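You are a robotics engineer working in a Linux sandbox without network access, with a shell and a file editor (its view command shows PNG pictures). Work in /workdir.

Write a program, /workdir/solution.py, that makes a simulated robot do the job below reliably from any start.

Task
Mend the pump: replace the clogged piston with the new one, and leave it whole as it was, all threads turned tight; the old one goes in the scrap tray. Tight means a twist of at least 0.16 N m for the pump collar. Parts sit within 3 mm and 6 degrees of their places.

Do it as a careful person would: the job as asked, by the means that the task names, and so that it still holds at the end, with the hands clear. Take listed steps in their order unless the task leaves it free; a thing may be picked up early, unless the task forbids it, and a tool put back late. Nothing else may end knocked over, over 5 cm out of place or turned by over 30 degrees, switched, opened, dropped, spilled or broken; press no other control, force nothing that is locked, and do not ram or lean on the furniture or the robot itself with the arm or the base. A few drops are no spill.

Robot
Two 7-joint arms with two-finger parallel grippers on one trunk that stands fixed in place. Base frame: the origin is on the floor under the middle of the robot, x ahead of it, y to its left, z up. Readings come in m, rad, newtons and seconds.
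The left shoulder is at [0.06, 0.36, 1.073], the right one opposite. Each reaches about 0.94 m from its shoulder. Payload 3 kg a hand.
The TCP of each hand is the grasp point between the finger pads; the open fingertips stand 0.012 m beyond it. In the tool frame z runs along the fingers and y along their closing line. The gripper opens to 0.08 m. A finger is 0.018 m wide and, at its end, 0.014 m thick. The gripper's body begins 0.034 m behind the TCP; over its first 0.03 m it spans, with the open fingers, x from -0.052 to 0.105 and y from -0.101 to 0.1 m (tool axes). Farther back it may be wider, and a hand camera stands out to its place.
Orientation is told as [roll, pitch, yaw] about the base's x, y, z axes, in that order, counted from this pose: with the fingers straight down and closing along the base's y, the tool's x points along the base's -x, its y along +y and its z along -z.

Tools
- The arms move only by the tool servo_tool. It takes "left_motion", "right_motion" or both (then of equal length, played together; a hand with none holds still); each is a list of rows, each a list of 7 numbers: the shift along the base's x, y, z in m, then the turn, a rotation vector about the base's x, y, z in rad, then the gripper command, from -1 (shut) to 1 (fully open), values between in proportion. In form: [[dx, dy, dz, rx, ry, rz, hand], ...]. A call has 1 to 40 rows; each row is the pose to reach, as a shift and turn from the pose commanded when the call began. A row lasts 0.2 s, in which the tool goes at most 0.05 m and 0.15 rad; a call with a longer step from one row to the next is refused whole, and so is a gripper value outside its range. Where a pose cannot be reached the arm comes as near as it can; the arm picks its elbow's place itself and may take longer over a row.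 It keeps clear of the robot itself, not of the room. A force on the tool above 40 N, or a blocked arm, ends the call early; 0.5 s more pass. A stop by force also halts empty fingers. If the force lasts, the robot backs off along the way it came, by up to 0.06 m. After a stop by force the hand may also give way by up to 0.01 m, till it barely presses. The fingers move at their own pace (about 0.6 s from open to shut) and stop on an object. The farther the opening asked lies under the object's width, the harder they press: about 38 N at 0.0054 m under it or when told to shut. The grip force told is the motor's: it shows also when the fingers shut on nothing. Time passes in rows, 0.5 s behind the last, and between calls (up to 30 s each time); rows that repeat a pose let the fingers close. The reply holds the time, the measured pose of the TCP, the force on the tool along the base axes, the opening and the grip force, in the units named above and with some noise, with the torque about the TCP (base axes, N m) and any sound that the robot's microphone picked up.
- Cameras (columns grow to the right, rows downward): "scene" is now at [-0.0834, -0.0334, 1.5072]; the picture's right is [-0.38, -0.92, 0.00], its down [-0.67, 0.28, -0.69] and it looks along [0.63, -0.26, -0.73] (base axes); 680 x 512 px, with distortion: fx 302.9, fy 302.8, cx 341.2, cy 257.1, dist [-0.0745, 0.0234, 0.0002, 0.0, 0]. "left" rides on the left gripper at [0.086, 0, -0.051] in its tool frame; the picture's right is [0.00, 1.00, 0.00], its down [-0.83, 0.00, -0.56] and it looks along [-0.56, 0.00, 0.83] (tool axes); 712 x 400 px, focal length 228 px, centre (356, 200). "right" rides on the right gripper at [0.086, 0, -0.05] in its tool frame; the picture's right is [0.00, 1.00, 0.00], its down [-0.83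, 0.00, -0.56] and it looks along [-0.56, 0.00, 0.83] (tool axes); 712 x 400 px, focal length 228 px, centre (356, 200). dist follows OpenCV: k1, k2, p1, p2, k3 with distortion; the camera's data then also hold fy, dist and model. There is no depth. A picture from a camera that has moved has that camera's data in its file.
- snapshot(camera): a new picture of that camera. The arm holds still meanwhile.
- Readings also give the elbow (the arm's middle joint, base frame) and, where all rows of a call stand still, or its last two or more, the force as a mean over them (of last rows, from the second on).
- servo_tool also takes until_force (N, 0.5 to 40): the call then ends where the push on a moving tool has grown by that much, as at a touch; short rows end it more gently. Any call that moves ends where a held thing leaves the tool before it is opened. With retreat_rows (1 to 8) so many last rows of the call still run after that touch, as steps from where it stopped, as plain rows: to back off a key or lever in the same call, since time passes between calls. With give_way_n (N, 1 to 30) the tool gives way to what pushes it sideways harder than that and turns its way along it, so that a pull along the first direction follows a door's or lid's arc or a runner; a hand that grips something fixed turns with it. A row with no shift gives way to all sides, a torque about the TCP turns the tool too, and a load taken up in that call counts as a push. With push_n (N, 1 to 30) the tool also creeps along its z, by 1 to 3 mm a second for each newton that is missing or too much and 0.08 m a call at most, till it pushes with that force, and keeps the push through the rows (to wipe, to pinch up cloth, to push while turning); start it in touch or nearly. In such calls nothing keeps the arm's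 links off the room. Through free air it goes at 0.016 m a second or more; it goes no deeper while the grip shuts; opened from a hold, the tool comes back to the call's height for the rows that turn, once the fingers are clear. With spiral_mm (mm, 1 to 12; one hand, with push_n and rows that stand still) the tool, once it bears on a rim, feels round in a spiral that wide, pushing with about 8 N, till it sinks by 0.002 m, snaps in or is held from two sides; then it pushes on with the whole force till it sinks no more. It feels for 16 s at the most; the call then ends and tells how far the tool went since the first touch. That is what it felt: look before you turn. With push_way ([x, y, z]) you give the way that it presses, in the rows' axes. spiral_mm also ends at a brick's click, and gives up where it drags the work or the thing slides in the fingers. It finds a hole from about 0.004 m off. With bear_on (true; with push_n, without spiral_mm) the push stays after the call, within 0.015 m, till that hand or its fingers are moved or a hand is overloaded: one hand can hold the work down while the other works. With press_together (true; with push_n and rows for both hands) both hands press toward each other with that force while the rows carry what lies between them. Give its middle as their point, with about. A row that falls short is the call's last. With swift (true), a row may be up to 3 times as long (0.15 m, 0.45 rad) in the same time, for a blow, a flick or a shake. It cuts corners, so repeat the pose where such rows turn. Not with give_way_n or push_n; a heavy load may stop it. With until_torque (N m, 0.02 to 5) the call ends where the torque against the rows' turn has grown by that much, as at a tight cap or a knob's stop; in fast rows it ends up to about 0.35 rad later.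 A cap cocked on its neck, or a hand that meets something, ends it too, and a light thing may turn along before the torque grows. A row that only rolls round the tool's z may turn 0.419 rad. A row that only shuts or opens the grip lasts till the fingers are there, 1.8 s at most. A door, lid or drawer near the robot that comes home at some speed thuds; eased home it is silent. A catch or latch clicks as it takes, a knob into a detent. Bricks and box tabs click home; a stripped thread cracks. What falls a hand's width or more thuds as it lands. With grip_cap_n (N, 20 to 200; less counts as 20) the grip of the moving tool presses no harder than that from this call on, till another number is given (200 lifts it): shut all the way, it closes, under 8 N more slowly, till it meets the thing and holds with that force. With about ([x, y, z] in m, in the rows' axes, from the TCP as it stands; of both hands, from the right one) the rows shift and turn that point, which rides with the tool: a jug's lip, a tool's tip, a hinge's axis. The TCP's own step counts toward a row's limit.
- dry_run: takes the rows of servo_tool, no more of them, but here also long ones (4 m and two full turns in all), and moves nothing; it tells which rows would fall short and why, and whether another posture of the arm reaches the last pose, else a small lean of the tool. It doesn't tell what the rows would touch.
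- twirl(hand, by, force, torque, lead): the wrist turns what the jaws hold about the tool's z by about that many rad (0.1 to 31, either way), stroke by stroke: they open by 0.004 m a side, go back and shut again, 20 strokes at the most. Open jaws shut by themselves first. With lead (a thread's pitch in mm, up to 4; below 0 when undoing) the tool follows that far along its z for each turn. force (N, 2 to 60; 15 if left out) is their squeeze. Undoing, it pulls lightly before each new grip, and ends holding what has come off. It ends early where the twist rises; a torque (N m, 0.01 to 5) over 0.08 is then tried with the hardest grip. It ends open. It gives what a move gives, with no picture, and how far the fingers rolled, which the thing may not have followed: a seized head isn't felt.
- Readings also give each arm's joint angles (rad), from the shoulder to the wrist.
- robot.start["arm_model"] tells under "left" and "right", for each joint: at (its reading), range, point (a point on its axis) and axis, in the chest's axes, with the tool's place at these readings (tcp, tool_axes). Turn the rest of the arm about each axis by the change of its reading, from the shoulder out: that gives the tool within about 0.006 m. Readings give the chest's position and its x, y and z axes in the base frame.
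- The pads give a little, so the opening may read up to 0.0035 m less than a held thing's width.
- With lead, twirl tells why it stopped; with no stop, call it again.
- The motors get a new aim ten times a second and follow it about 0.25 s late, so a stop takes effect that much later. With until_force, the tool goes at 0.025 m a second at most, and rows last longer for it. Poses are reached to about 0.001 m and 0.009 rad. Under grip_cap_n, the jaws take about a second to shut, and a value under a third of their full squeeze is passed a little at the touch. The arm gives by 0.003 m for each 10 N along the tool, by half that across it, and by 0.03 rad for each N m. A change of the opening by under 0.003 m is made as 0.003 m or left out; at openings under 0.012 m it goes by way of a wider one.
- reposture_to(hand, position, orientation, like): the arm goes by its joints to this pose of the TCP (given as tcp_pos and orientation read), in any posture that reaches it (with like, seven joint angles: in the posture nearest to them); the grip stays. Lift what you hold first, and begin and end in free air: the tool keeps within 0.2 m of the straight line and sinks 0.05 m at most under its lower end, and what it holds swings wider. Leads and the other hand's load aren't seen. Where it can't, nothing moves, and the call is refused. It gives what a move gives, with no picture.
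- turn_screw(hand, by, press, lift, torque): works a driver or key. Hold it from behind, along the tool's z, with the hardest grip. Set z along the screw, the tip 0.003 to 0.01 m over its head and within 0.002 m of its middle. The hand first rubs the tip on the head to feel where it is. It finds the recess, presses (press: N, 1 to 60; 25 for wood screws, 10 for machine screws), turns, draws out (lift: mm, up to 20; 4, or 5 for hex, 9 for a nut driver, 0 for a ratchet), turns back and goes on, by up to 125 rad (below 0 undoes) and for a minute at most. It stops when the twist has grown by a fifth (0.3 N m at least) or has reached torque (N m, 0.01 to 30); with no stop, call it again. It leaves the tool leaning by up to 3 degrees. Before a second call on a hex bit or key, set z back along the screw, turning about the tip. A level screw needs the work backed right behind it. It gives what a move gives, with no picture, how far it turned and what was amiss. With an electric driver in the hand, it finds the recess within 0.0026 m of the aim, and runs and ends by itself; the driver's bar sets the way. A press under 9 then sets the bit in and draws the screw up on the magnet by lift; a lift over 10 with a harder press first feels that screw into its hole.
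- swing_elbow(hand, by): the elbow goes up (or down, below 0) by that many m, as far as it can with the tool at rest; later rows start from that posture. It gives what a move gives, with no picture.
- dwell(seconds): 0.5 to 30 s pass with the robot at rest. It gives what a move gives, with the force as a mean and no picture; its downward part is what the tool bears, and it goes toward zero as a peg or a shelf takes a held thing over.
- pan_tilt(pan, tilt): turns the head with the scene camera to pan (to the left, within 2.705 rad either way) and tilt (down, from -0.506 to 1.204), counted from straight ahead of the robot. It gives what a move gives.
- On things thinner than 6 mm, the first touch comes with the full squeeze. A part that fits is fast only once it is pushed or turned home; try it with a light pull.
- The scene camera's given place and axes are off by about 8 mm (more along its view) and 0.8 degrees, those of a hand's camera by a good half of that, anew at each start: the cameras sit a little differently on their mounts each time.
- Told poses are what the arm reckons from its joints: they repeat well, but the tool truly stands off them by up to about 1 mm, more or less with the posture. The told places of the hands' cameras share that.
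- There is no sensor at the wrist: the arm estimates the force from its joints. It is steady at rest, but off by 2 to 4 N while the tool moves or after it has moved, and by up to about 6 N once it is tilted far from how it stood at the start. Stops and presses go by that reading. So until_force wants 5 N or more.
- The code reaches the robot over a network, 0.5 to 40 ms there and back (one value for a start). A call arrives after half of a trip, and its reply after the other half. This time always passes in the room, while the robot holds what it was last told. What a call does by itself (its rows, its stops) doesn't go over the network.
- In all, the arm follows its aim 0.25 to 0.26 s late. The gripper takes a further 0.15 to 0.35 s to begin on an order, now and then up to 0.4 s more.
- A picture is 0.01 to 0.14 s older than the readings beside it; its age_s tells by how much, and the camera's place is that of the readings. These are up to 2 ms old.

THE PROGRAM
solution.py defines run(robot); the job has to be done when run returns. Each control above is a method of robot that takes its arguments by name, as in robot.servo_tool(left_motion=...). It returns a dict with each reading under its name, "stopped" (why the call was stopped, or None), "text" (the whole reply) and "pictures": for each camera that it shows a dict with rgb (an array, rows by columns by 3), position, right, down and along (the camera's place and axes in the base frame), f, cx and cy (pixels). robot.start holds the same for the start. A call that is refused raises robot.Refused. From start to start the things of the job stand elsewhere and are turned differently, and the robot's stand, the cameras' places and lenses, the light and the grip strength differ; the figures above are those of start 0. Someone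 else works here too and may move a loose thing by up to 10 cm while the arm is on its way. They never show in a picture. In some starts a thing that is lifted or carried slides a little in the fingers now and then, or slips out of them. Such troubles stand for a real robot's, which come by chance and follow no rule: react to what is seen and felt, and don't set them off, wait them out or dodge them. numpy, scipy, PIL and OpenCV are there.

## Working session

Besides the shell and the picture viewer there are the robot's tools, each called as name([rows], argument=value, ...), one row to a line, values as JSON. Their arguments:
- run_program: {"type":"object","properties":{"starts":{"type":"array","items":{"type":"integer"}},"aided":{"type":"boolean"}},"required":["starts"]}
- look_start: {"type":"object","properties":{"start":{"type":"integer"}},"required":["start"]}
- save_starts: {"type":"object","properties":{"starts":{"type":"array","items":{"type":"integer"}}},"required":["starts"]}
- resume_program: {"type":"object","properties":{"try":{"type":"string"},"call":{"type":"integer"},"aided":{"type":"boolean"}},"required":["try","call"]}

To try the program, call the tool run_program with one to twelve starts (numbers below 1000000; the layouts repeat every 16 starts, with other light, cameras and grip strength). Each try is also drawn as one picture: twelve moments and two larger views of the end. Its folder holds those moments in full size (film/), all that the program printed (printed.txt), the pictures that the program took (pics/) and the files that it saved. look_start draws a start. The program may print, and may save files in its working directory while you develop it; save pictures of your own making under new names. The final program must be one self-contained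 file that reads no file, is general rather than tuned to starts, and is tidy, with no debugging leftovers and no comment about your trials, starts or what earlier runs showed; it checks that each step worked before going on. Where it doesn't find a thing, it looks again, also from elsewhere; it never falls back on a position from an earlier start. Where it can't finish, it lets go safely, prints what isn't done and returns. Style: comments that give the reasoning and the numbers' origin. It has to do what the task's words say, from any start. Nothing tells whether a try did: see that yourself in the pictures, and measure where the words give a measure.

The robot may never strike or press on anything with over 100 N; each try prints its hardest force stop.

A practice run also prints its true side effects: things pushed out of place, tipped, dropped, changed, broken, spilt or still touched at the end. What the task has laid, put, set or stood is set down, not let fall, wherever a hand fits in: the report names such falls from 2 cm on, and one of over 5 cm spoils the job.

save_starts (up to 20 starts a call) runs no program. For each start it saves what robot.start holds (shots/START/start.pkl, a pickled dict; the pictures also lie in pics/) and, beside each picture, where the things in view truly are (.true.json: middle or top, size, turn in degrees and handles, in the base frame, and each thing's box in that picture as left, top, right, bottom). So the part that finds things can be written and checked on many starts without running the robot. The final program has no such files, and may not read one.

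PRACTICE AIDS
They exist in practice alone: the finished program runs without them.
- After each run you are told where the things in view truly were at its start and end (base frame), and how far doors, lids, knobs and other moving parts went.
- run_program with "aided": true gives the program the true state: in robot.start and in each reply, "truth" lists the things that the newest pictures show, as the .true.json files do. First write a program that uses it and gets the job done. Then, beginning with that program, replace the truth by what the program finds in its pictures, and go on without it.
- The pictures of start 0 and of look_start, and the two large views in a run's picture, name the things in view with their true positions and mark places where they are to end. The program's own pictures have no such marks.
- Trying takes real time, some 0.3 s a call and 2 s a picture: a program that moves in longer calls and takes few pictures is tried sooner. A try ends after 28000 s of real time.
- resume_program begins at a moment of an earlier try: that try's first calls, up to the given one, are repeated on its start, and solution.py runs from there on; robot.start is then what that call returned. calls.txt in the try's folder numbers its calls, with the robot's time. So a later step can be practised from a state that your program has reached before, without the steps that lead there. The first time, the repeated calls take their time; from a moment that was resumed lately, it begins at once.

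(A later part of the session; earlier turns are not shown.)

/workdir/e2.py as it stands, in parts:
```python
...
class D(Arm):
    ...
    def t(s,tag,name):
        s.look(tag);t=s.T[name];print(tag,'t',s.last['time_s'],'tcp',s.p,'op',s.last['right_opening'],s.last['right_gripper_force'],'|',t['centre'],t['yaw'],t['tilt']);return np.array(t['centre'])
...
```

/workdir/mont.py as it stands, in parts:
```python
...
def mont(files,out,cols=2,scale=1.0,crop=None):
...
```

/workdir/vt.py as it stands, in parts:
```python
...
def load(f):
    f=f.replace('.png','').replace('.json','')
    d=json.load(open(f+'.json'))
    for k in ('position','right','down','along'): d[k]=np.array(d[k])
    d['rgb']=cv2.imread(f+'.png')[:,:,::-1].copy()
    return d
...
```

```bash
cd /workdir; ls; cat lib.py; cat e2.py
```

```text
ba.py
d0.pkl
e1.py
e2.py
e2base.py
e3.py
lib.py
m1.py
m2.py
mont.py
pics
runs
shots
solution.py
start0
v
vt.py
import numpy as np, cv2, pickle
from scipy.spatial.transform import Rotation as Rot
R0=np.diag([-1.,1,-1])
def Rz(a): return Rot.from_rotvec([0,0,a]).as_matrix()
def Ry(a): return Rot.from_rotvec([0,a,0]).as_matrix()
def Rx(a): return Rot.from_rotvec([a,0,0]).as_matrix()
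def ori2R(o): return Rot.from_euler('xyz',o).as_matrix()@R0
def R2ori(R): return Rot.from_matrix(R@R0.T).as_euler('xyz')
class Arm:
    def __init__(s,robot,hand):
        s.r=robot;s.h=hand;s.last=robot.start;s.g=1.0
    def upd(s,rep): s.last=rep;return rep
    @property
    def p(s): return np.array(s.last[s.h+'_tcp_pos'])
    @property
    def R(s): return ori2R(s.last[s.h+'_orientation'])
    @property
    def F(s): return np.array(s.last[s.h+'_contact_force'])
    def show(s,tag=''):
        l=s.last;h=s.h
        print(tag,'t',l['time_s'],'p',l[h+'_tcp_pos'],'o',l[h+'_orientation'],'F',l[h+'_contact_force'],'T',l[h+'_wrist_torque'],'op',l[h+'_opening'],'gf',l[h+'_gripper_force'],'q',l[h+'_joint angles'],'stop',l['stopped'])
    def rows(s,rows,**k):
        return s.upd(s.r.servo_tool(**{s.h+'_motion':[[float(x) for x in r] for r in rows]},**k))
    def go(s,p=None,R=None,g=None,step=0.04,rstep=0.12,hold=0,**k):
        if g is not None: s.g=g
        d=np.zeros(3) if p is None else np.array(p)-s.p
        w=np.zeros(3) if R is None else Rot.from_matrix(R@s.R.T).as_rotvec()
        return s.by(d,w,step=step,rstep=rstep,hold=hold,**k)
    def by(s,d=(0,0,0),w=(0,0,0),g=None,step=0.04,rstep=0.12,hold=0,**k):
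        if g is not None: s.g=g
        d=np.array(d,float);w=np.array(w,float)
        n=int(max(1,np.ceil(np.linalg.norm(d)/step),np.ceil(np.linalg.norm(w)/rstep)))
        m=int(np.ceil(n/(40-hold)));n=int(np.ceil(n/m))
        for j in range(m):
            rows=[[*(d/m*i/n),*(w/m*i/n),s.g] for i in range(1,n+1)]
            rows+=[rows[-1]]*hold
            rep=s.rows(rows,**k)
            if rep['stopped']: break
        return rep
    def snap(s,cam=None):
        s.shot=s.r.snapshot(camera=cam or s.h)
        return s.shot['pictures'][cam or s.h]
CAM=np.array([0.086,0,-0.05])
def look_pose(target,az,el,dist):
    """tool pose whose camera looks at target, heading az, looking down by el"""
    tilt=np.arctan2(0.8266,0.5628)-el
    R=Rz(az)@Ry(-tilt)@R0
    a=R@np.array([-0.5628,0,0.8266])
    c=np.array(target)-a*dist
    return c-R@CAM,R
def truth(rep,names=('pump head','pump collar','clogged piston','new piston')):
    for t in rep.get('truth',[]):
        if t['name'] in names: print('     T',t['name'],t['centre'],t['yaw'],t['tilt'],t['foot_top_z'])
def snd(rep):
    for l in rep['text'].split('\n'):
        if not l.startswith(('left','right_','chest','head pan','time_s','right joints')): print('     >',l)
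import json
LOG=[]
def tr(rep,name):
    for t in rep.get('truth',[]):
        if t['name']==name: return t
class D(Arm):
    def look(s,tag):
        c=s.snap()
        LOG.append(dict(tag=tag,pos=[float(x) for x in c['position']],tcp=s.last['right_tcp_pos'],ori=s.last['right_orientation'],op=s.last['right_opening'],truth=s.shot.get('truth')))
        json.dump(LOG,open('log.json','w'))
        for t in s.shot['truth']: s.T[t['name']]=t
        return c
    def az(s,p): return np.arctan2(p[1]+0.36,p[0]-0.06)
    def dec(s,R,p):
        z=R[:,2];ax=np.cross([0,0,-1],z);n=np.linalg.norm(ax)
        tv=ax/max(n,1e-9)*np.arctan2(n,-z[2])
        M=Rot.from_rotvec(-tv).as_matrix()@R@R0.T
        yaw=np.arctan2(M[1,0],M[0,0]);c=s.az(p)+0.785
        return tv,(yaw-c+np.pi)%(2*np.pi)-np.pi+c
    def to(s,p,R=None,g=None,hold=1,step=0.04,**k):
        if g is not None: s.g=g
        p=np.array(p,float);p0,Ra=s.p,s.R
        if R is None: R=Ra
        t0,y0=s.dec(Ra,p0);t1,y1=s.dec(R,p)
        n=int(max(1,np.ceil(np.linalg.norm(p-p0)/step),np.ceil((abs(y1-y0)+np.linalg.norm(t1-t0))/0.13)))
        P=[(p0+(p-p0)*i/n,Rot.from_rotvec(t0+(t1-t0)*i/n).as_matrix()@Rz(y0+(y1-y0)*i/n)@R0) for i in range(n+1)]
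        for a in range(0,n,22):
            pa,Rb=P[a];rows=[[*(q-pa),*Rot.from_matrix(Q@Rb.T).as_rotvec(),s.g] for q,Q in P[a+1:a+23]]
            if a+22>=n: rows+=[rows[-1]]*hold
            r=s.rows(rows,**k);s.ev()
            if r['stopped']: break
    def ev(s):
        for l in s.last['text'].split('\n'):
            if not l.startswith(('left','right_','chest','head pan','time_s','right joints')) and 'as much as was asked' not in l: print('     >',l)
    def t(s,tag,name):
        s.look(tag);t=s.T[name];print(tag,'t',s.last['time_s'],'tcp',s.p,'op',s.last['right_opening'],s.last['right_gripper_force'],'|',t['centre'],t['yaw'],t['tilt']);return np.array(t['centre'])
def run(robot):
    A=D(robot,'right');L=Arm(robot,'left');A.T={t['name']:t for t in robot.start['truth']}
    L.go([L.p[0],L.p[1],1.2]);L.go([0.4,0.5,1.2]);A.last=L.last
    A.to([0.4,-0.5,1.2],R0)
    A.snap('scene');LOG.append(dict(tag='scene',truth=A.shot['truth']))
    for t in A.shot['truth']: A.T[t['name']]=t
    C=np.array(A.T['pump collar']['centre']);C[2]=0;Y=np.radians(A.T['pump collar']['yaw'])
    W=lambda x,y,z:C+Rz(Y)@[x,y,z]
    az=A.az(C);rad=np.array([np.cos(az),np.sin(az),0]);side=np.array([-np.sin(az),np.cos(az),0])
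    T=lambda tilt,yaw:Rot.from_rotvec(-side*tilt).as_matrix()@Rz(yaw)@R0
    for yaw,tilt,back in [(-0.8,0,0.04),(0.4,0.35,0.08),(1.57,0,0.04),(3.0,0.35,0.0)]:
        A.to(C-rad*back+[0,0,1.04],T(tilt,az+yaw));A.look('survey')
    for yaw,tilt,back in [(3.14,0.3,0.0),(1.57,0,0),(0,0.25,0.03)]:
        A.to(C-rad*back+[0,0,0.94],T(tilt,Y+yaw));A.look('close')
    N=np.array(A.T['new piston']['centre']);n=Rz(-Y)@(N-C);print('piston rel',n)
    spots=[(-0.23,-0.11),(-0.12,-0.11)] if n[0]>0 else [(-0.3,-0.11),(-0.2,-0.11)]
    Rh=Rz(Y+np.pi/2)@R0
    # head
    A.to(W(0,0,0.93),Rh);A.to(W(0,0,0.8875),Rh);A.to(W(0,0,0.8875),Rh);A.look('head_pre')
    A.by(g=-1,hold=4);A.t('head_grip','pump head')
    A.to(W(0,0,0.905),step=0.003);A.to(W(0,0,0.93));A.t('head_up','pump head')
    A.to(W(*spots[0],0.93));A.to(W(*spots[0],0.785));A.t('head_over','pump head')
    A.to(W(*spots[0],0.745),step=0.003,until_force=5);A.by(g=0.5,hold=3);A.to(W(*spots[0],0.81));A.t('head_parked','pump head');A.to(W(*spots[0],0.93),g=1)
    # collar
    A.to(W(0,0,0.93),Rh);A.look('rod');A.to(W(0,0,0.86),Rh);A.to(W(0,0,0.84),Rh,step=0.002,until_force=5);palm=A.p[2];print('palm',palm)
    lo,hi=az-1.6,az+3.2
    def tz(tag): print(tag,'t',A.last['time_s'],'p',A.p,'yaw',A.last['right_orientation'][2],'Tz',A.last['right_wrist_torque'][2],'F',A.F,'op',A.last['right_opening'],'q',A.last['right_joint angles']);A.ev()
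    def roll(to,dz,g,**k):
        y=A.dec(A.R,A.p)[1];n=int(np.ceil(abs(to-y)/0.4))
        A.g=g;A.rows([[0,0,dz*i/n,0,0,(to-y)*i/n,g] for i in range(1,n+1)],**k)
    for i in range(6):
        roll(lo,0,0.7);A.to(W(0,0,palm+0.002),Rz(lo)@R0);A.by(g=-1);tz('grip')
        roll(hi,0.0023,-1);tz('undone');z=A.p[2]
        A.by([0,0,0.004],step=0.002);tz('pull')
        if A.p[2]-z>0.0025: break
        A.by([0,0,-0.004]);A.by(g=0.7)
    A.g=-1;A.t('collar_off','pump collar')
    A.to(A.p+[0,0,0.055],step=0.006);A.t('collar_up','pump collar')
    A.to(W(*spots[1],0.93),Rh);A.to(W(*spots[1],0.79));A.t('collar_over','pump collar')
    A.to(W(*spots[1],0.75),step=0.003,until_force=5);A.by(g=1,hold=3);A.to(W(*spots[1],0.81));A.t('collar_parked','pump collar');A.to(W(*spots[1],0.93),g=0)
    # old piston
    A.to(W(0,0,0.93),Rh);A.t('old_pre','clogged piston');A.to(W(0,0,0.861),Rh);A.by(g=-1,hold=4);A.t('old_grip','clogged piston')
    A.to(W(0,0,0.92),step=0.008);A.t('old_up','clogged piston')
    S=np.array(A.T['scrap tray']['centre'])
    A.to([S[0],S[1],0.92]);A.to([S[0],S[1],0.84]);A.t('old_over','clogged piston');A.to([S[0],S[1],0.79],step=0.003,until_force=5);A.by(g=0,hold=3);A.to([S[0],S[1],0.93]);A.t('old_parked','clogged piston')
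    # new piston
    for k in range(3):
        N=np.array(A.T['new piston']['centre']);a=A.az(N);dist=np.hypot(N[0]-0.06,N[1]+0.36)
        tilt=float(np.clip((dist-0.76)/0.19,0.15,0.8))
        Rp=Rz(a)@Ry(-tilt)@Rz(np.pi)@R0;G=np.array([N[0],N[1],0.803]);pre=G-Rp[:,2]*0.06
        A.to([pre[0],pre[1],0.95],Rp);A.t('new_far','new piston')
        if A.T['new piston']['tilt']>10: return
        if np.linalg.norm(np.array(A.T['new piston']['centre'])-N)>0.003: continue
        A.to(pre,Rp);N2=A.t('new_pre','new piston')
        if np.linalg.norm(N2-N)<0.003: break
        A.to([pre[0],pre[1],0.95],Rp)
    A.to(G,Rp,step=0.015);A.to(G,Rp);A.t('new_at','new piston');A.by(g=-1,hold=4);A.t('new_grip','new piston')
    A.to([G[0]-0.02,G[1],0.93]);A.t('new_up','new piston')
    Ri=Rz(A.az(C)-a)@Rp
    A.to(W(0,0,0.93),Ri);A.to(W(0,0,0.915),Ri);c=A.t('new_hover','new piston')
    A.to(A.p+[C[0]-c[0],C[1]-c[1],0]);A.to(A.p-[0,0,0.065],step=0.004,until_force=5);A.t('new_in','new piston')
    A.by(g=0,hold=3);A.to(A.p+[0,0,0.05]);A.t('new_left','new piston');A.to(A.p+[0,0,0.03],g=1)
    # collar
    c=np.array(A.T['pump collar']['centre'])
    A.to([c[0],c[1],0.94],Rh);A.to([c[0],c[1],0.81],Rh);c=A.t('collar_pre','pump collar')
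    A.to([c[0],c[1],0.80],Rh);A.to([c[0],c[1],0.761],Rh);A.look('collar_at');A.by(g=-1,hold=4);A.t('collar_grip','pump collar')
    A.to([c[0],c[1],0.92]);A.to(W(0,0,0.92),Rh);A.to(W(0,0,0.91),Rh);c=A.t('collar_hover','pump collar');print(A.T['new piston'])
    A.to(A.p+[C[0]-c[0],C[1]-c[1],0]);A.to([*A.p[:2],0.845],step=0.004,until_force=5);A.t('collar_on','pump collar')
    roll(lo,-0.003,-1,until_torque=0.4);tz('start');A.t('collar_started','pump collar')
    for i in range(2):
        A.by(g=0.7);roll(hi,0,0.7);A.to(W(0,0,palm+0.0045),Rz(hi)@R0);A.by(g=-1);tz('grip')
        roll(lo,-0.0023,-1,until_torque=0.4);tz('turned');A.t('collar_turned','pump collar')
    A.by(g=0.7);roll(hi,0,0.7)
    for i in range(3):
        A.to(W(0,0,palm+0.0045),Rz(A.last['right_orientation'][2])@R0)
        A.upd(robot.twirl(hand='right',by=6,force=30,lead=3,torque=0.5));tz('twirl');A.t('collar_turned','pump collar')
        if A.last['stopped']: break
    A.by(g=-1);tz('grip');A.by(w=[0,0,-0.2],rstep=0.02,until_torque=0.5);tz('proof');A.t('collar_proof','pump collar');A.by(g=1)
    A.to(A.p+[0,0,0.07],g=1);A.t('collar_done','new piston')
    # head
    c=np.array(A.T['pump head']['centre'])+Rz(Y)@[0,0.02,0]
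    A.to([c[0],c[1],0.94],Rh);A.to([c[0],c[1],0.81],Rh);c=A.t('head_pre2','pump head')+Rz(Y)@[0,0.02,0]
    A.to([c[0],c[1],0.80],Rh);A.to([c[0],c[1],0.7555],Rh);A.look('head_at');A.by(g=-1,hold=4);A.t('head_grip2','pump head')
    A.to([c[0],c[1],0.925]);A.to(W(0,0,0.925),Rh);A.to(W(0,0,0.915),Rh);c=A.t('head_hover','pump head')+Rz(Y)@[0,0.02,0]
    r=np.array(A.T['new piston']['centre'])
    A.to(A.p+[r[0]-c[0],r[1]-c[1],0]);A.to([*A.p[:2],0.88],step=0.003,until_force=5);A.t('head_touch','pump head')
    A.to([*A.p[:2],0.875],step=0.002,until_force=22);A.t('head_pushed','pump head')
    A.by(g=1,hold=3);A.to(A.p+[0,0,0.06]);A.t('end','pump head')
```

```bash
cd /workdir; cat vt.py; cat mont.py; cat ba.py; ls runs; ls runs/013_start1 runs/013_start1/pics | head -120
```

```text
import numpy as np,cv2,json,glob
from mont import mont
def load(f):
    f=f.replace('.png','').replace('.json','')
    d=json.load(open(f+'.json'))
    for k in ('position','right','down','along'): d[k]=np.array(d[k])
    d['rgb']=cv2.imread(f+'.png')[:,:,::-1].copy()
    return d
def proj(c,P):
    P=np.atleast_2d(P)-c['position']
    z=P@c['along'];x=P@c['right']/z;y=P@c['down']/z
    if 'dist' in c:
        k=c['dist'];r2=x*x+y*y;g=1+k[0]*r2+k[1]*r2*r2
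        x,y=x*g+2*k[2]*x*y+k[3]*(r2+2*x*x),y*g+k[2]*(r2+2*y*y)+2*k[3]*x*y
    return np.stack([c['cx']+c['f']*x,c['cy']+c.get('fy',c['f'])*y],1)
def ray(c,u,v):
    x,y=(u-c['cx'])/c['f'],(v-c['cy'])/c.get('fy',c['f'])
    if 'dist' in c:
        x,y=cv2.undistortPoints(np.array([[[x,y]]],float),np.eye(3),np.array(c['dist'],float))[0,0]
    d=c['along']+x*c['right']+y*c['down'];return d/np.linalg.norm(d)
def onz(c,u,v,z):
    d=ray(c,u,v);return c['position']+d*(z-c['position'][2])/d[2]
def tri(obs):
    A=np.zeros((3,3));b=np.zeros(3)
    for c,u,v in obs:
        d=ray(c,u,v);M=np.eye(3)-np.outer(d,d);A+=M;b+=M@c['position']
    return np.linalg.solve(A,b)
def circ(x,y,z,r,n=60):
    a=np.linspace(0,2*np.pi,n);return np.stack([x+r*np.cos(a),y+r*np.sin(a),z+0*a],1)
def zoom(c,centre,half=70,s=5,curves=(),flip=False,grid=False,gamma=1.0):
    u,v=(proj(c,centre)[0] if len(centre)==3 else centre)
    hx,hy=(half,half) if np.isscalar(half) else half
    u0,v0=int(u-hx),int(v-hy)
    M=np.array([[s,0,-s*u0+(s-1)/2],[0,s,-s*v0+(s-1)/2]],float)
    src=c['rgb'][:,:,::-1]
    if gamma!=1: src=(255*(src/255.)**gamma).astype(np.uint8)
    im=cv2.warpAffine(src,M,(int(2*hx*s),int(2*hy*s)),flags=cv2.INTER_CUBIC)
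    for C in curves:
        q=proj(c,C)@M[:,:2].T+M[:,2]
        for p in q: cv2.circle(im,(int(p[0]*16),int(p[1]*16)),14,(0,255,0),-1,cv2.LINE_AA,4)
    if grid:
        for a in range((u0//20+1)*20,u0+2*hx,20):
            x=int((a-u0)*s+(s-1)/2);cv2.line(im,(x,0),(x,8),(0,255,255));cv2.putText(im,str(a),(x-12,22),0,0.4,(0,255,255))
        for a in range((v0//20+1)*20,v0+2*hy,20):
            y=int((a-v0)*s+(s-1)/2);cv2.line(im,(0,y),(8,y),(0,255,255));cv2.putText(im,str(a),(10,y+4),0,0.4,(0,255,255))
    return im[::-1,::-1].copy() if flip else im
import sys,cv2,numpy as np
def mont(files,out,cols=2,scale=1.0,crop=None):
    ims=[]
    for f in files:
        im=cv2.imread(f) if isinstance(f,str) else f
        if crop: im=im[crop[1]:crop[3],crop[0]:crop[2]]
        im=cv2.resize(im,None,fx=scale,fy=scale,interpolation=cv2.INTER_CUBIC if scale>1 else cv2.INTER_AREA)
        ims.append(im)
    h=max(i.shape[0] for i in ims);w=max(i.shape[1] for i in ims)
    rows=(len(ims)+cols-1)//cols
    M=np.zeros((rows*h,cols*w,3),np.uint8)
    for k,i in enumerate(ims): M[k//cols*h:k//cols*h+i.shape[0],k%cols*w:k%cols*w+i.shape[1]]=i
    cv2.imwrite(out,M)
if __name__=='__main__':
    mont(sys.argv[4:],sys.argv[1],int(sys.argv[2]),float(sys.argv[3]))
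from vt import *
import sys,pickle
from scipy.spatial.transform import Rotation as Rot
from scipy.optimize import least_squares
def corr(c,d):
    B=np.stack([c['right'],c['down'],c['along']],1)
    U,_,V=np.linalg.svd(B);B=U@V
    B2=B@Rot.from_rotvec(d[3:6]).as_matrix()
    o=dict(c);o['position']=c['position']+B@d[:3];o['right'],o['down'],o['along']=B2.T
    if len(d)>6: o['f']=c['f']*(1+d[6]);
    if len(d)>7: o['cx']=c['cx']+d[7];o['cy']=c['cy']+d[8]
    return o
def rays(c,uv):
    d=c['along']+np.outer((uv[:,0]-c['cx'])/c['f'],c['right'])+np.outer((uv[:,1]-c['cy'])/c['f'],c['down'])
    return d
def planepts(c,uv,z):
    d=rays(c,uv);return c['position']+d*((z-c['position'][2])/d[:,2])[:,None]
def ortho(c,x0,y0,n,res,z):
    gx,gy=np.meshgrid(x0+np.arange(n[0])*res,y0+np.arange(n[1])*res)
    P=np.stack([gx.ravel(),gy.ravel(),np.full(gx.size,z)],1)
    uv=proj(c,P);uv[((P-c['position'])@c['along'])<0.02]=-100
    uv=uv.reshape(n[1],n[0],2).astype(np.float32)
    im=cv2.remap(c['rgb'],uv[...,0],uv[...,1],cv2.INTER_LINEAR)
    ok=(uv[...,0]>2)&(uv[...,0]<709)&(uv[...,1]>2)&(uv[...,1]<397)
    return im,ok
if __name__=='__main__':
    fs=[f'runs/004_start0/pics/{n:03d}_right' for n in (16,20,23,27)]+[f'runs/008_start0/pics/{n:03d}_right' for n in (108,110,112)]+[f'runs/009_start0/pics/{n:03d}_right' for n in (117,147)]+['runs/007_start0/pics/066_right','runs/007_start0/pics/038_right']
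    cs=[load(f) for f in fs]
    d=np.zeros(6);z=0.74;x0,y0,res=0.55,-0.39,0.0008
    for it in range(3):
        cc=[corr(c,d) for c in cs]
        O=[ortho(c,x0,y0,(560,340),res,z) for c in cc]
        G=[]
        for im,ok in O:
            L=np.log(im.astype(np.float32)+10);g=np.stack([L[...,0]-L[...,1],L[...,2]-L[...,1],0.5*L[...,1]],2)
            G.append(cv2.GaussianBlur(g,(0,0),1.2)-cv2.GaussianBlur(g,(0,0),8))
        M=[];h=16;s=[14,4,3][it]
        for i in range(len(cs)):
            for j in range(i+1,len(cs)):
                for v in range(h+s,340-h-s,20):
                    for u in range(h+s,560-h-s,20):
                        if not O[i][1][v-h:v+h,u-h:u+h].all() or not O[j][1][v-h-s:v+h+s,u-h-s:u+h+s].all(): continue
                        r=cv2.matchTemplate(G[j][v-h-s:v+h+s,u-h-s:u+h+s],G[i][v-h:v+h,u-h:u+h],cv2.TM_CCOEFF_NORMED)
                        _,m,_,(a,b)=cv2.minMaxLoc(r)
                        if m<0.88 or a in(0,2*s) or b in (0,2*s): continue
                        H=np.array([[r[b,a+1]+r[b,a-1]-2*m,(r[b+1,a+1]+r[b-1,a-1]-r[b+1,a-1]-r[b-1,a+1])/4],[0,r[b+1,a]+r[b-1,a]-2*m]]);H[1,0]=H[0,1]
                        if np.linalg.eigvalsh(-H)[0]<0.015: continue
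                        e=-np.linalg.solve(H,[(r[b,a+1]-r[b,a-1])/2,(r[b+1,a]-r[b-1,a])/2])
                        P=np.array([x0+u*res,y0+v*res,z]);Q=P+np.array([a-s+e[0],b-s+e[1],0])*res
                        M.append((i,j,*proj(cc[i],P)[0],*proj(cc[j],Q)[0]))
        M=np.array(M)
        def f(p):
            cc=[corr(c,p[1:]) for c in cs];A=np.zeros((len(M),3));B=A.copy()
            for k,c in enumerate(cc):
                m=M[:,0]==k;A[m]=planepts(c,M[m,2:4],p[0]);m=M[:,1]==k;B[m]=planepts(c,M[m,4:6],p[0])
            return (A-B)[:,:2].ravel()*1000
        r=least_squares(f,np.r_[z,d],loss='cauchy',f_scale=0.6,x_scale=0.003);z=r.x[0];d=r.x[1:]
        print(len(M),z,d.round(4),np.median(np.abs(r.fun)))
    r=least_squares(f,np.r_[z,d,0],loss='cauchy',f_scale=0.6,x_scale=0.003);print(r.x.round(4),np.median(np.abs(r.fun)))
    e=r.fun.reshape(-1,2)
    for k in range(len(cs)):
        E=np.r_[e[M[:,0]==k],-e[M[:,1]==k]];print(k,len(E),np.median(E,0).round(2))
    pickle.dump(d,open('d0.pkl','wb'))
    mont([o[0][::-1,:,::-1] for o in O[:9]],'v/a.png',3)
002_start1
003_start0
004_start0
005_start0
006_start0
007_start0
008_start0
009_start0
010_start0
011_start0
012_start3
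013_start1
013_start10
013_start12
013_start2
013_start5
013_start8
runs/013_start1:
calls.txt
film
film.png
log.json
pics
printed.txt
solution.py

runs/013_start1/pics:
000_left.json
000_left.png
000_right.json
000_right.png
000_scene.json
000_scene.png
005_scene.json
005_scene.png
007_right.json
007_right.png
010_right.json
010_right.png
012_right.json
012_right.png
015_right.json
015_right.png
017_right.json
017_right.png
020_right.json
020_right.png
022_right.json
022_right.png
027_right.json
027_right.png
029_right.json
029_right.png
033_right.json
033_right.png
036_right.json
036_right.png
041_right.json
041_right.png
045_right.json
045_right.png
082_right.json
082_right.png
084_right.json
084_right.png
088_right.json
088_right.png
093_right.json
093_right.png
096_right.json
096_right.png
100_right.json
100_right.png
102_right.json
102_right.png
105_right.json
105_right.png
110_right.json
110_right.png
113_right.json
113_right.png
115_right.json
115_right.png
118_right.json
118_right.png
120_right.json
120_right.png
123_right.json
123_right.png
126_right.json
126_right.png
129_right.json
129_right.png
133_right.json
133_right.png
137_right.json
137_right.png
141_right.json
141_right.png
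143_right.json
143_right.png
147_right.json
147_right.png
151_right.json
151_right.png
153_right.json
153_right.png
160_right.json
160_right.png
167_right.json
167_right.png
173_right.json
173_right.png
177_right.json
177_right.png
180_right.json
180_right.png
183_right.json
183_right.png
186_right.json
186_right.png
189_right.json
189_right.png
192_right.json
192_right.png
196_right.json
196_right.png
199_right.json
199_right.png
201_right.json
201_right.png
205_right.json
205_right.png
```

```bash
cd /workdir; P=runs/013_start1/pics; python3 mont.py v/a.png 2 1.0 $P/005_scene.png $P/007_right.png $P/010_right.png $P/012_right.png $P/015_right.png $P/017_right.png $P/020_right.png $P/022_right.png; cat $P/007_right.json; python3 -c "
import json
L=json.load(open('runs/013_start1/log.json'))
print(json.dumps(L[0],indent=0)[:2500].replace('\n',' '))
print([l['tag'] for l in L])"
```

```text
{"position": [0.6328, -0.0008, 1.0916], "right": [0.3231, 0.9463, -0.006], "down": [0.7842, -0.2641, 0.5615], "along": [0.5297, -0.1861, -0.8275], "f": 227.8, "cx": 356.0, "cy": 200.0, "age_s": 0.033}{ "tag": "scene", "truth": [ { "name": "new piston", "centre": [ 0.671, -0.097, 0.782 ], "size": [ 0.03, 0.03, 0.085 ], "yaw": 163.0, "tilt": 0, "foot_top_z": [ 0.74, 0.825 ] }, { "name": "pump collar", "centre": [ 0.75, -0.01, 0.834 ], "size": [ 0.054, 0.054, 0.02 ], "yaw": 0.0, "tilt": 0, "foot_top_z": [ 0.824, 0.844 ] }, { "name": "pump head", "centre": [ 0.75, -0.03, 0.884 ], "size": [ 0.032, 0.072, 0.024 ], "yaw": 0.0, "tilt": 0, "foot_top_z": [ 0.872, 0.896 ] }, { "name": "clogged piston", "centre": [ 0.75, -0.01, 0.84 ], "size": [ 0.03, 0.03, 0.085 ], "yaw": 0.0, "tilt": 0, "foot_top_z": [ 0.798, 0.883 ] }, { "name": "scrap", "top": [ 0.49, -0.01, 0.744 ], "size": [ 0.154, 0.104 ],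 "yaw": 0.0 }, { "name": "splash guard", "centre": [ 0.41, 0.542, 0.793 ], "size": [ 0.234, 0.005, 0.095 ], "yaw": 180.0, "tilt": 0, "foot_top_z": [ 0.746, 0.841 ] }, { "name": "splash guard", "centre": [ 0.41, 0.577, 0.793 ], "size": [ 0.234, 0.005, 0.095 ], "yaw": 180.0, "tilt": 0, "foot_top_z": [ 0.746, 0.841 ] }, { "name": "splash guard", "centre": [ 0.41, 0.612, 0.793 ], "size": [ 0.234, 0.005, 0.095 ], "yaw": 180.0, "tilt": 0, "foot_top_z": [ 0.746, 0.841 ] }, { "name": "splash guard", "centre": [ 0.41, 0.647, 0.793 ], "size": [ 0.234, 0.005, 0.095 ], "yaw": 180.0, "tilt": 0, "foot_top_z": [ 0.746, 0.841 ] } ] }
['scene', 'survey', 'survey', 'survey', 'survey', 'close', 'close', 'close', 'head_pre', 'head_grip', 'head_up', 'head_over', 'head_parked', 'rod', 'collar_off', 'collar_up', 'collar_over', 'collar_parked', 'old_pre', 'old_grip', 'old_up', 'old_over', 'old_parked', 'new_far', 'new_pre', 'new_at', 'new_grip', 'new_up', 'new_hover', 'new_in', 'new_left', 'collar_pre', 'collar_at', 'collar_grip', 'collar_hover', 'collar_on', 'collar_started', 'collar_turned', 'collar_turned', 'collar_turned', 'collar_turned', 'collar_proof', 'collar_done', 'head_pre2', 'head_at', 'head_grip2', 'head_hover', 'head_touch', 'head_pushed', 'end']
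```

View /workdir/v/a.png

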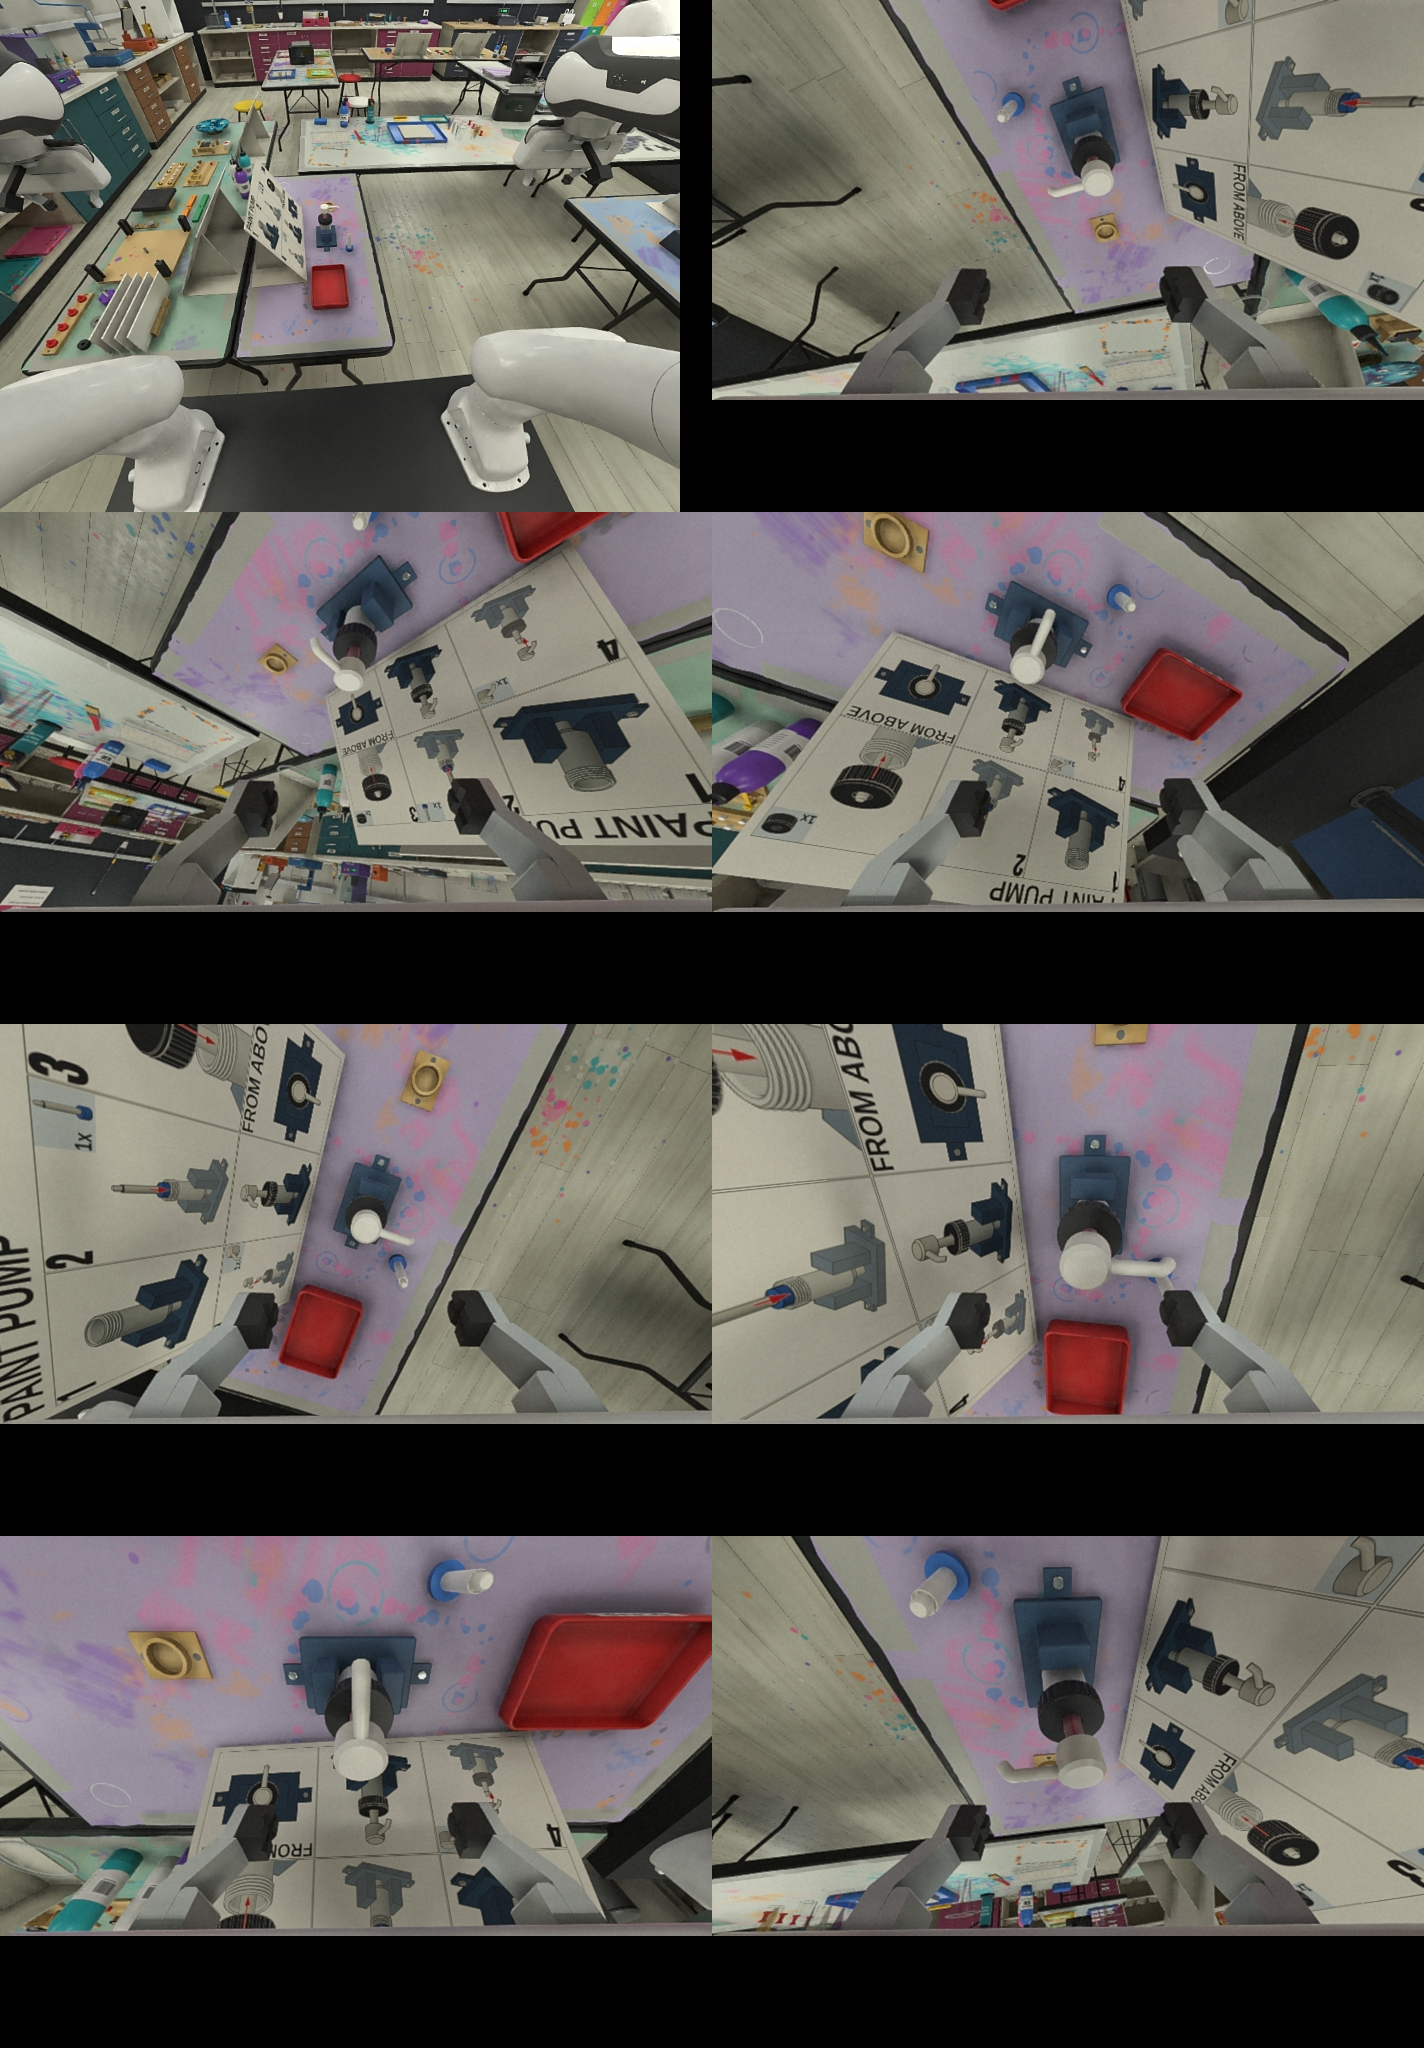

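```bash
cd /workdir; cat > ds.py <<'E'
import json,glob,numpy as np
from vt import load
def dataset(run):
    L=json.load(open(f'runs/{run}/log.json'))
    fs=sorted(f for f in glob.glob(f'runs/{run}/pics/*.png') if not f.split('/')[-1].startswith('000'))
    out=[]
    for l,f in zip(L,fs):
        c=load(f);c['tag']=l['tag'];c['log']=l;c['T']={t['name']:t for t in (l.get('truth') or [])};c['file']=f;out.append(c)
    return out
RUNS=['011_start0']+[f'013_start{i}' for i in (1,2,5,8,10,12)]
E
python3 -c "
from ds import *
from mont import mont
import cv2
D=dataset('013_start1')
ims=[]
for c in D:
    if c['tag'] in ('head_pre','head_up','head_parked','rod','collar_up','collar_parked','old_pre','old_up','old_parked','new_far','new_pre','new_up','new_hover','new_in','collar_pre','collar_hover','collar_done','head_pre2','head_hover','end'):
        im=c['rgb'][:,156:556,::-1].copy();cv2.putText(im,c['tag'],(5,20),0,0.7,(0,255,255),2);ims.append(im)
mont(ims,'v/a.png',5,0.9)
"
```

```text
(no output)
```

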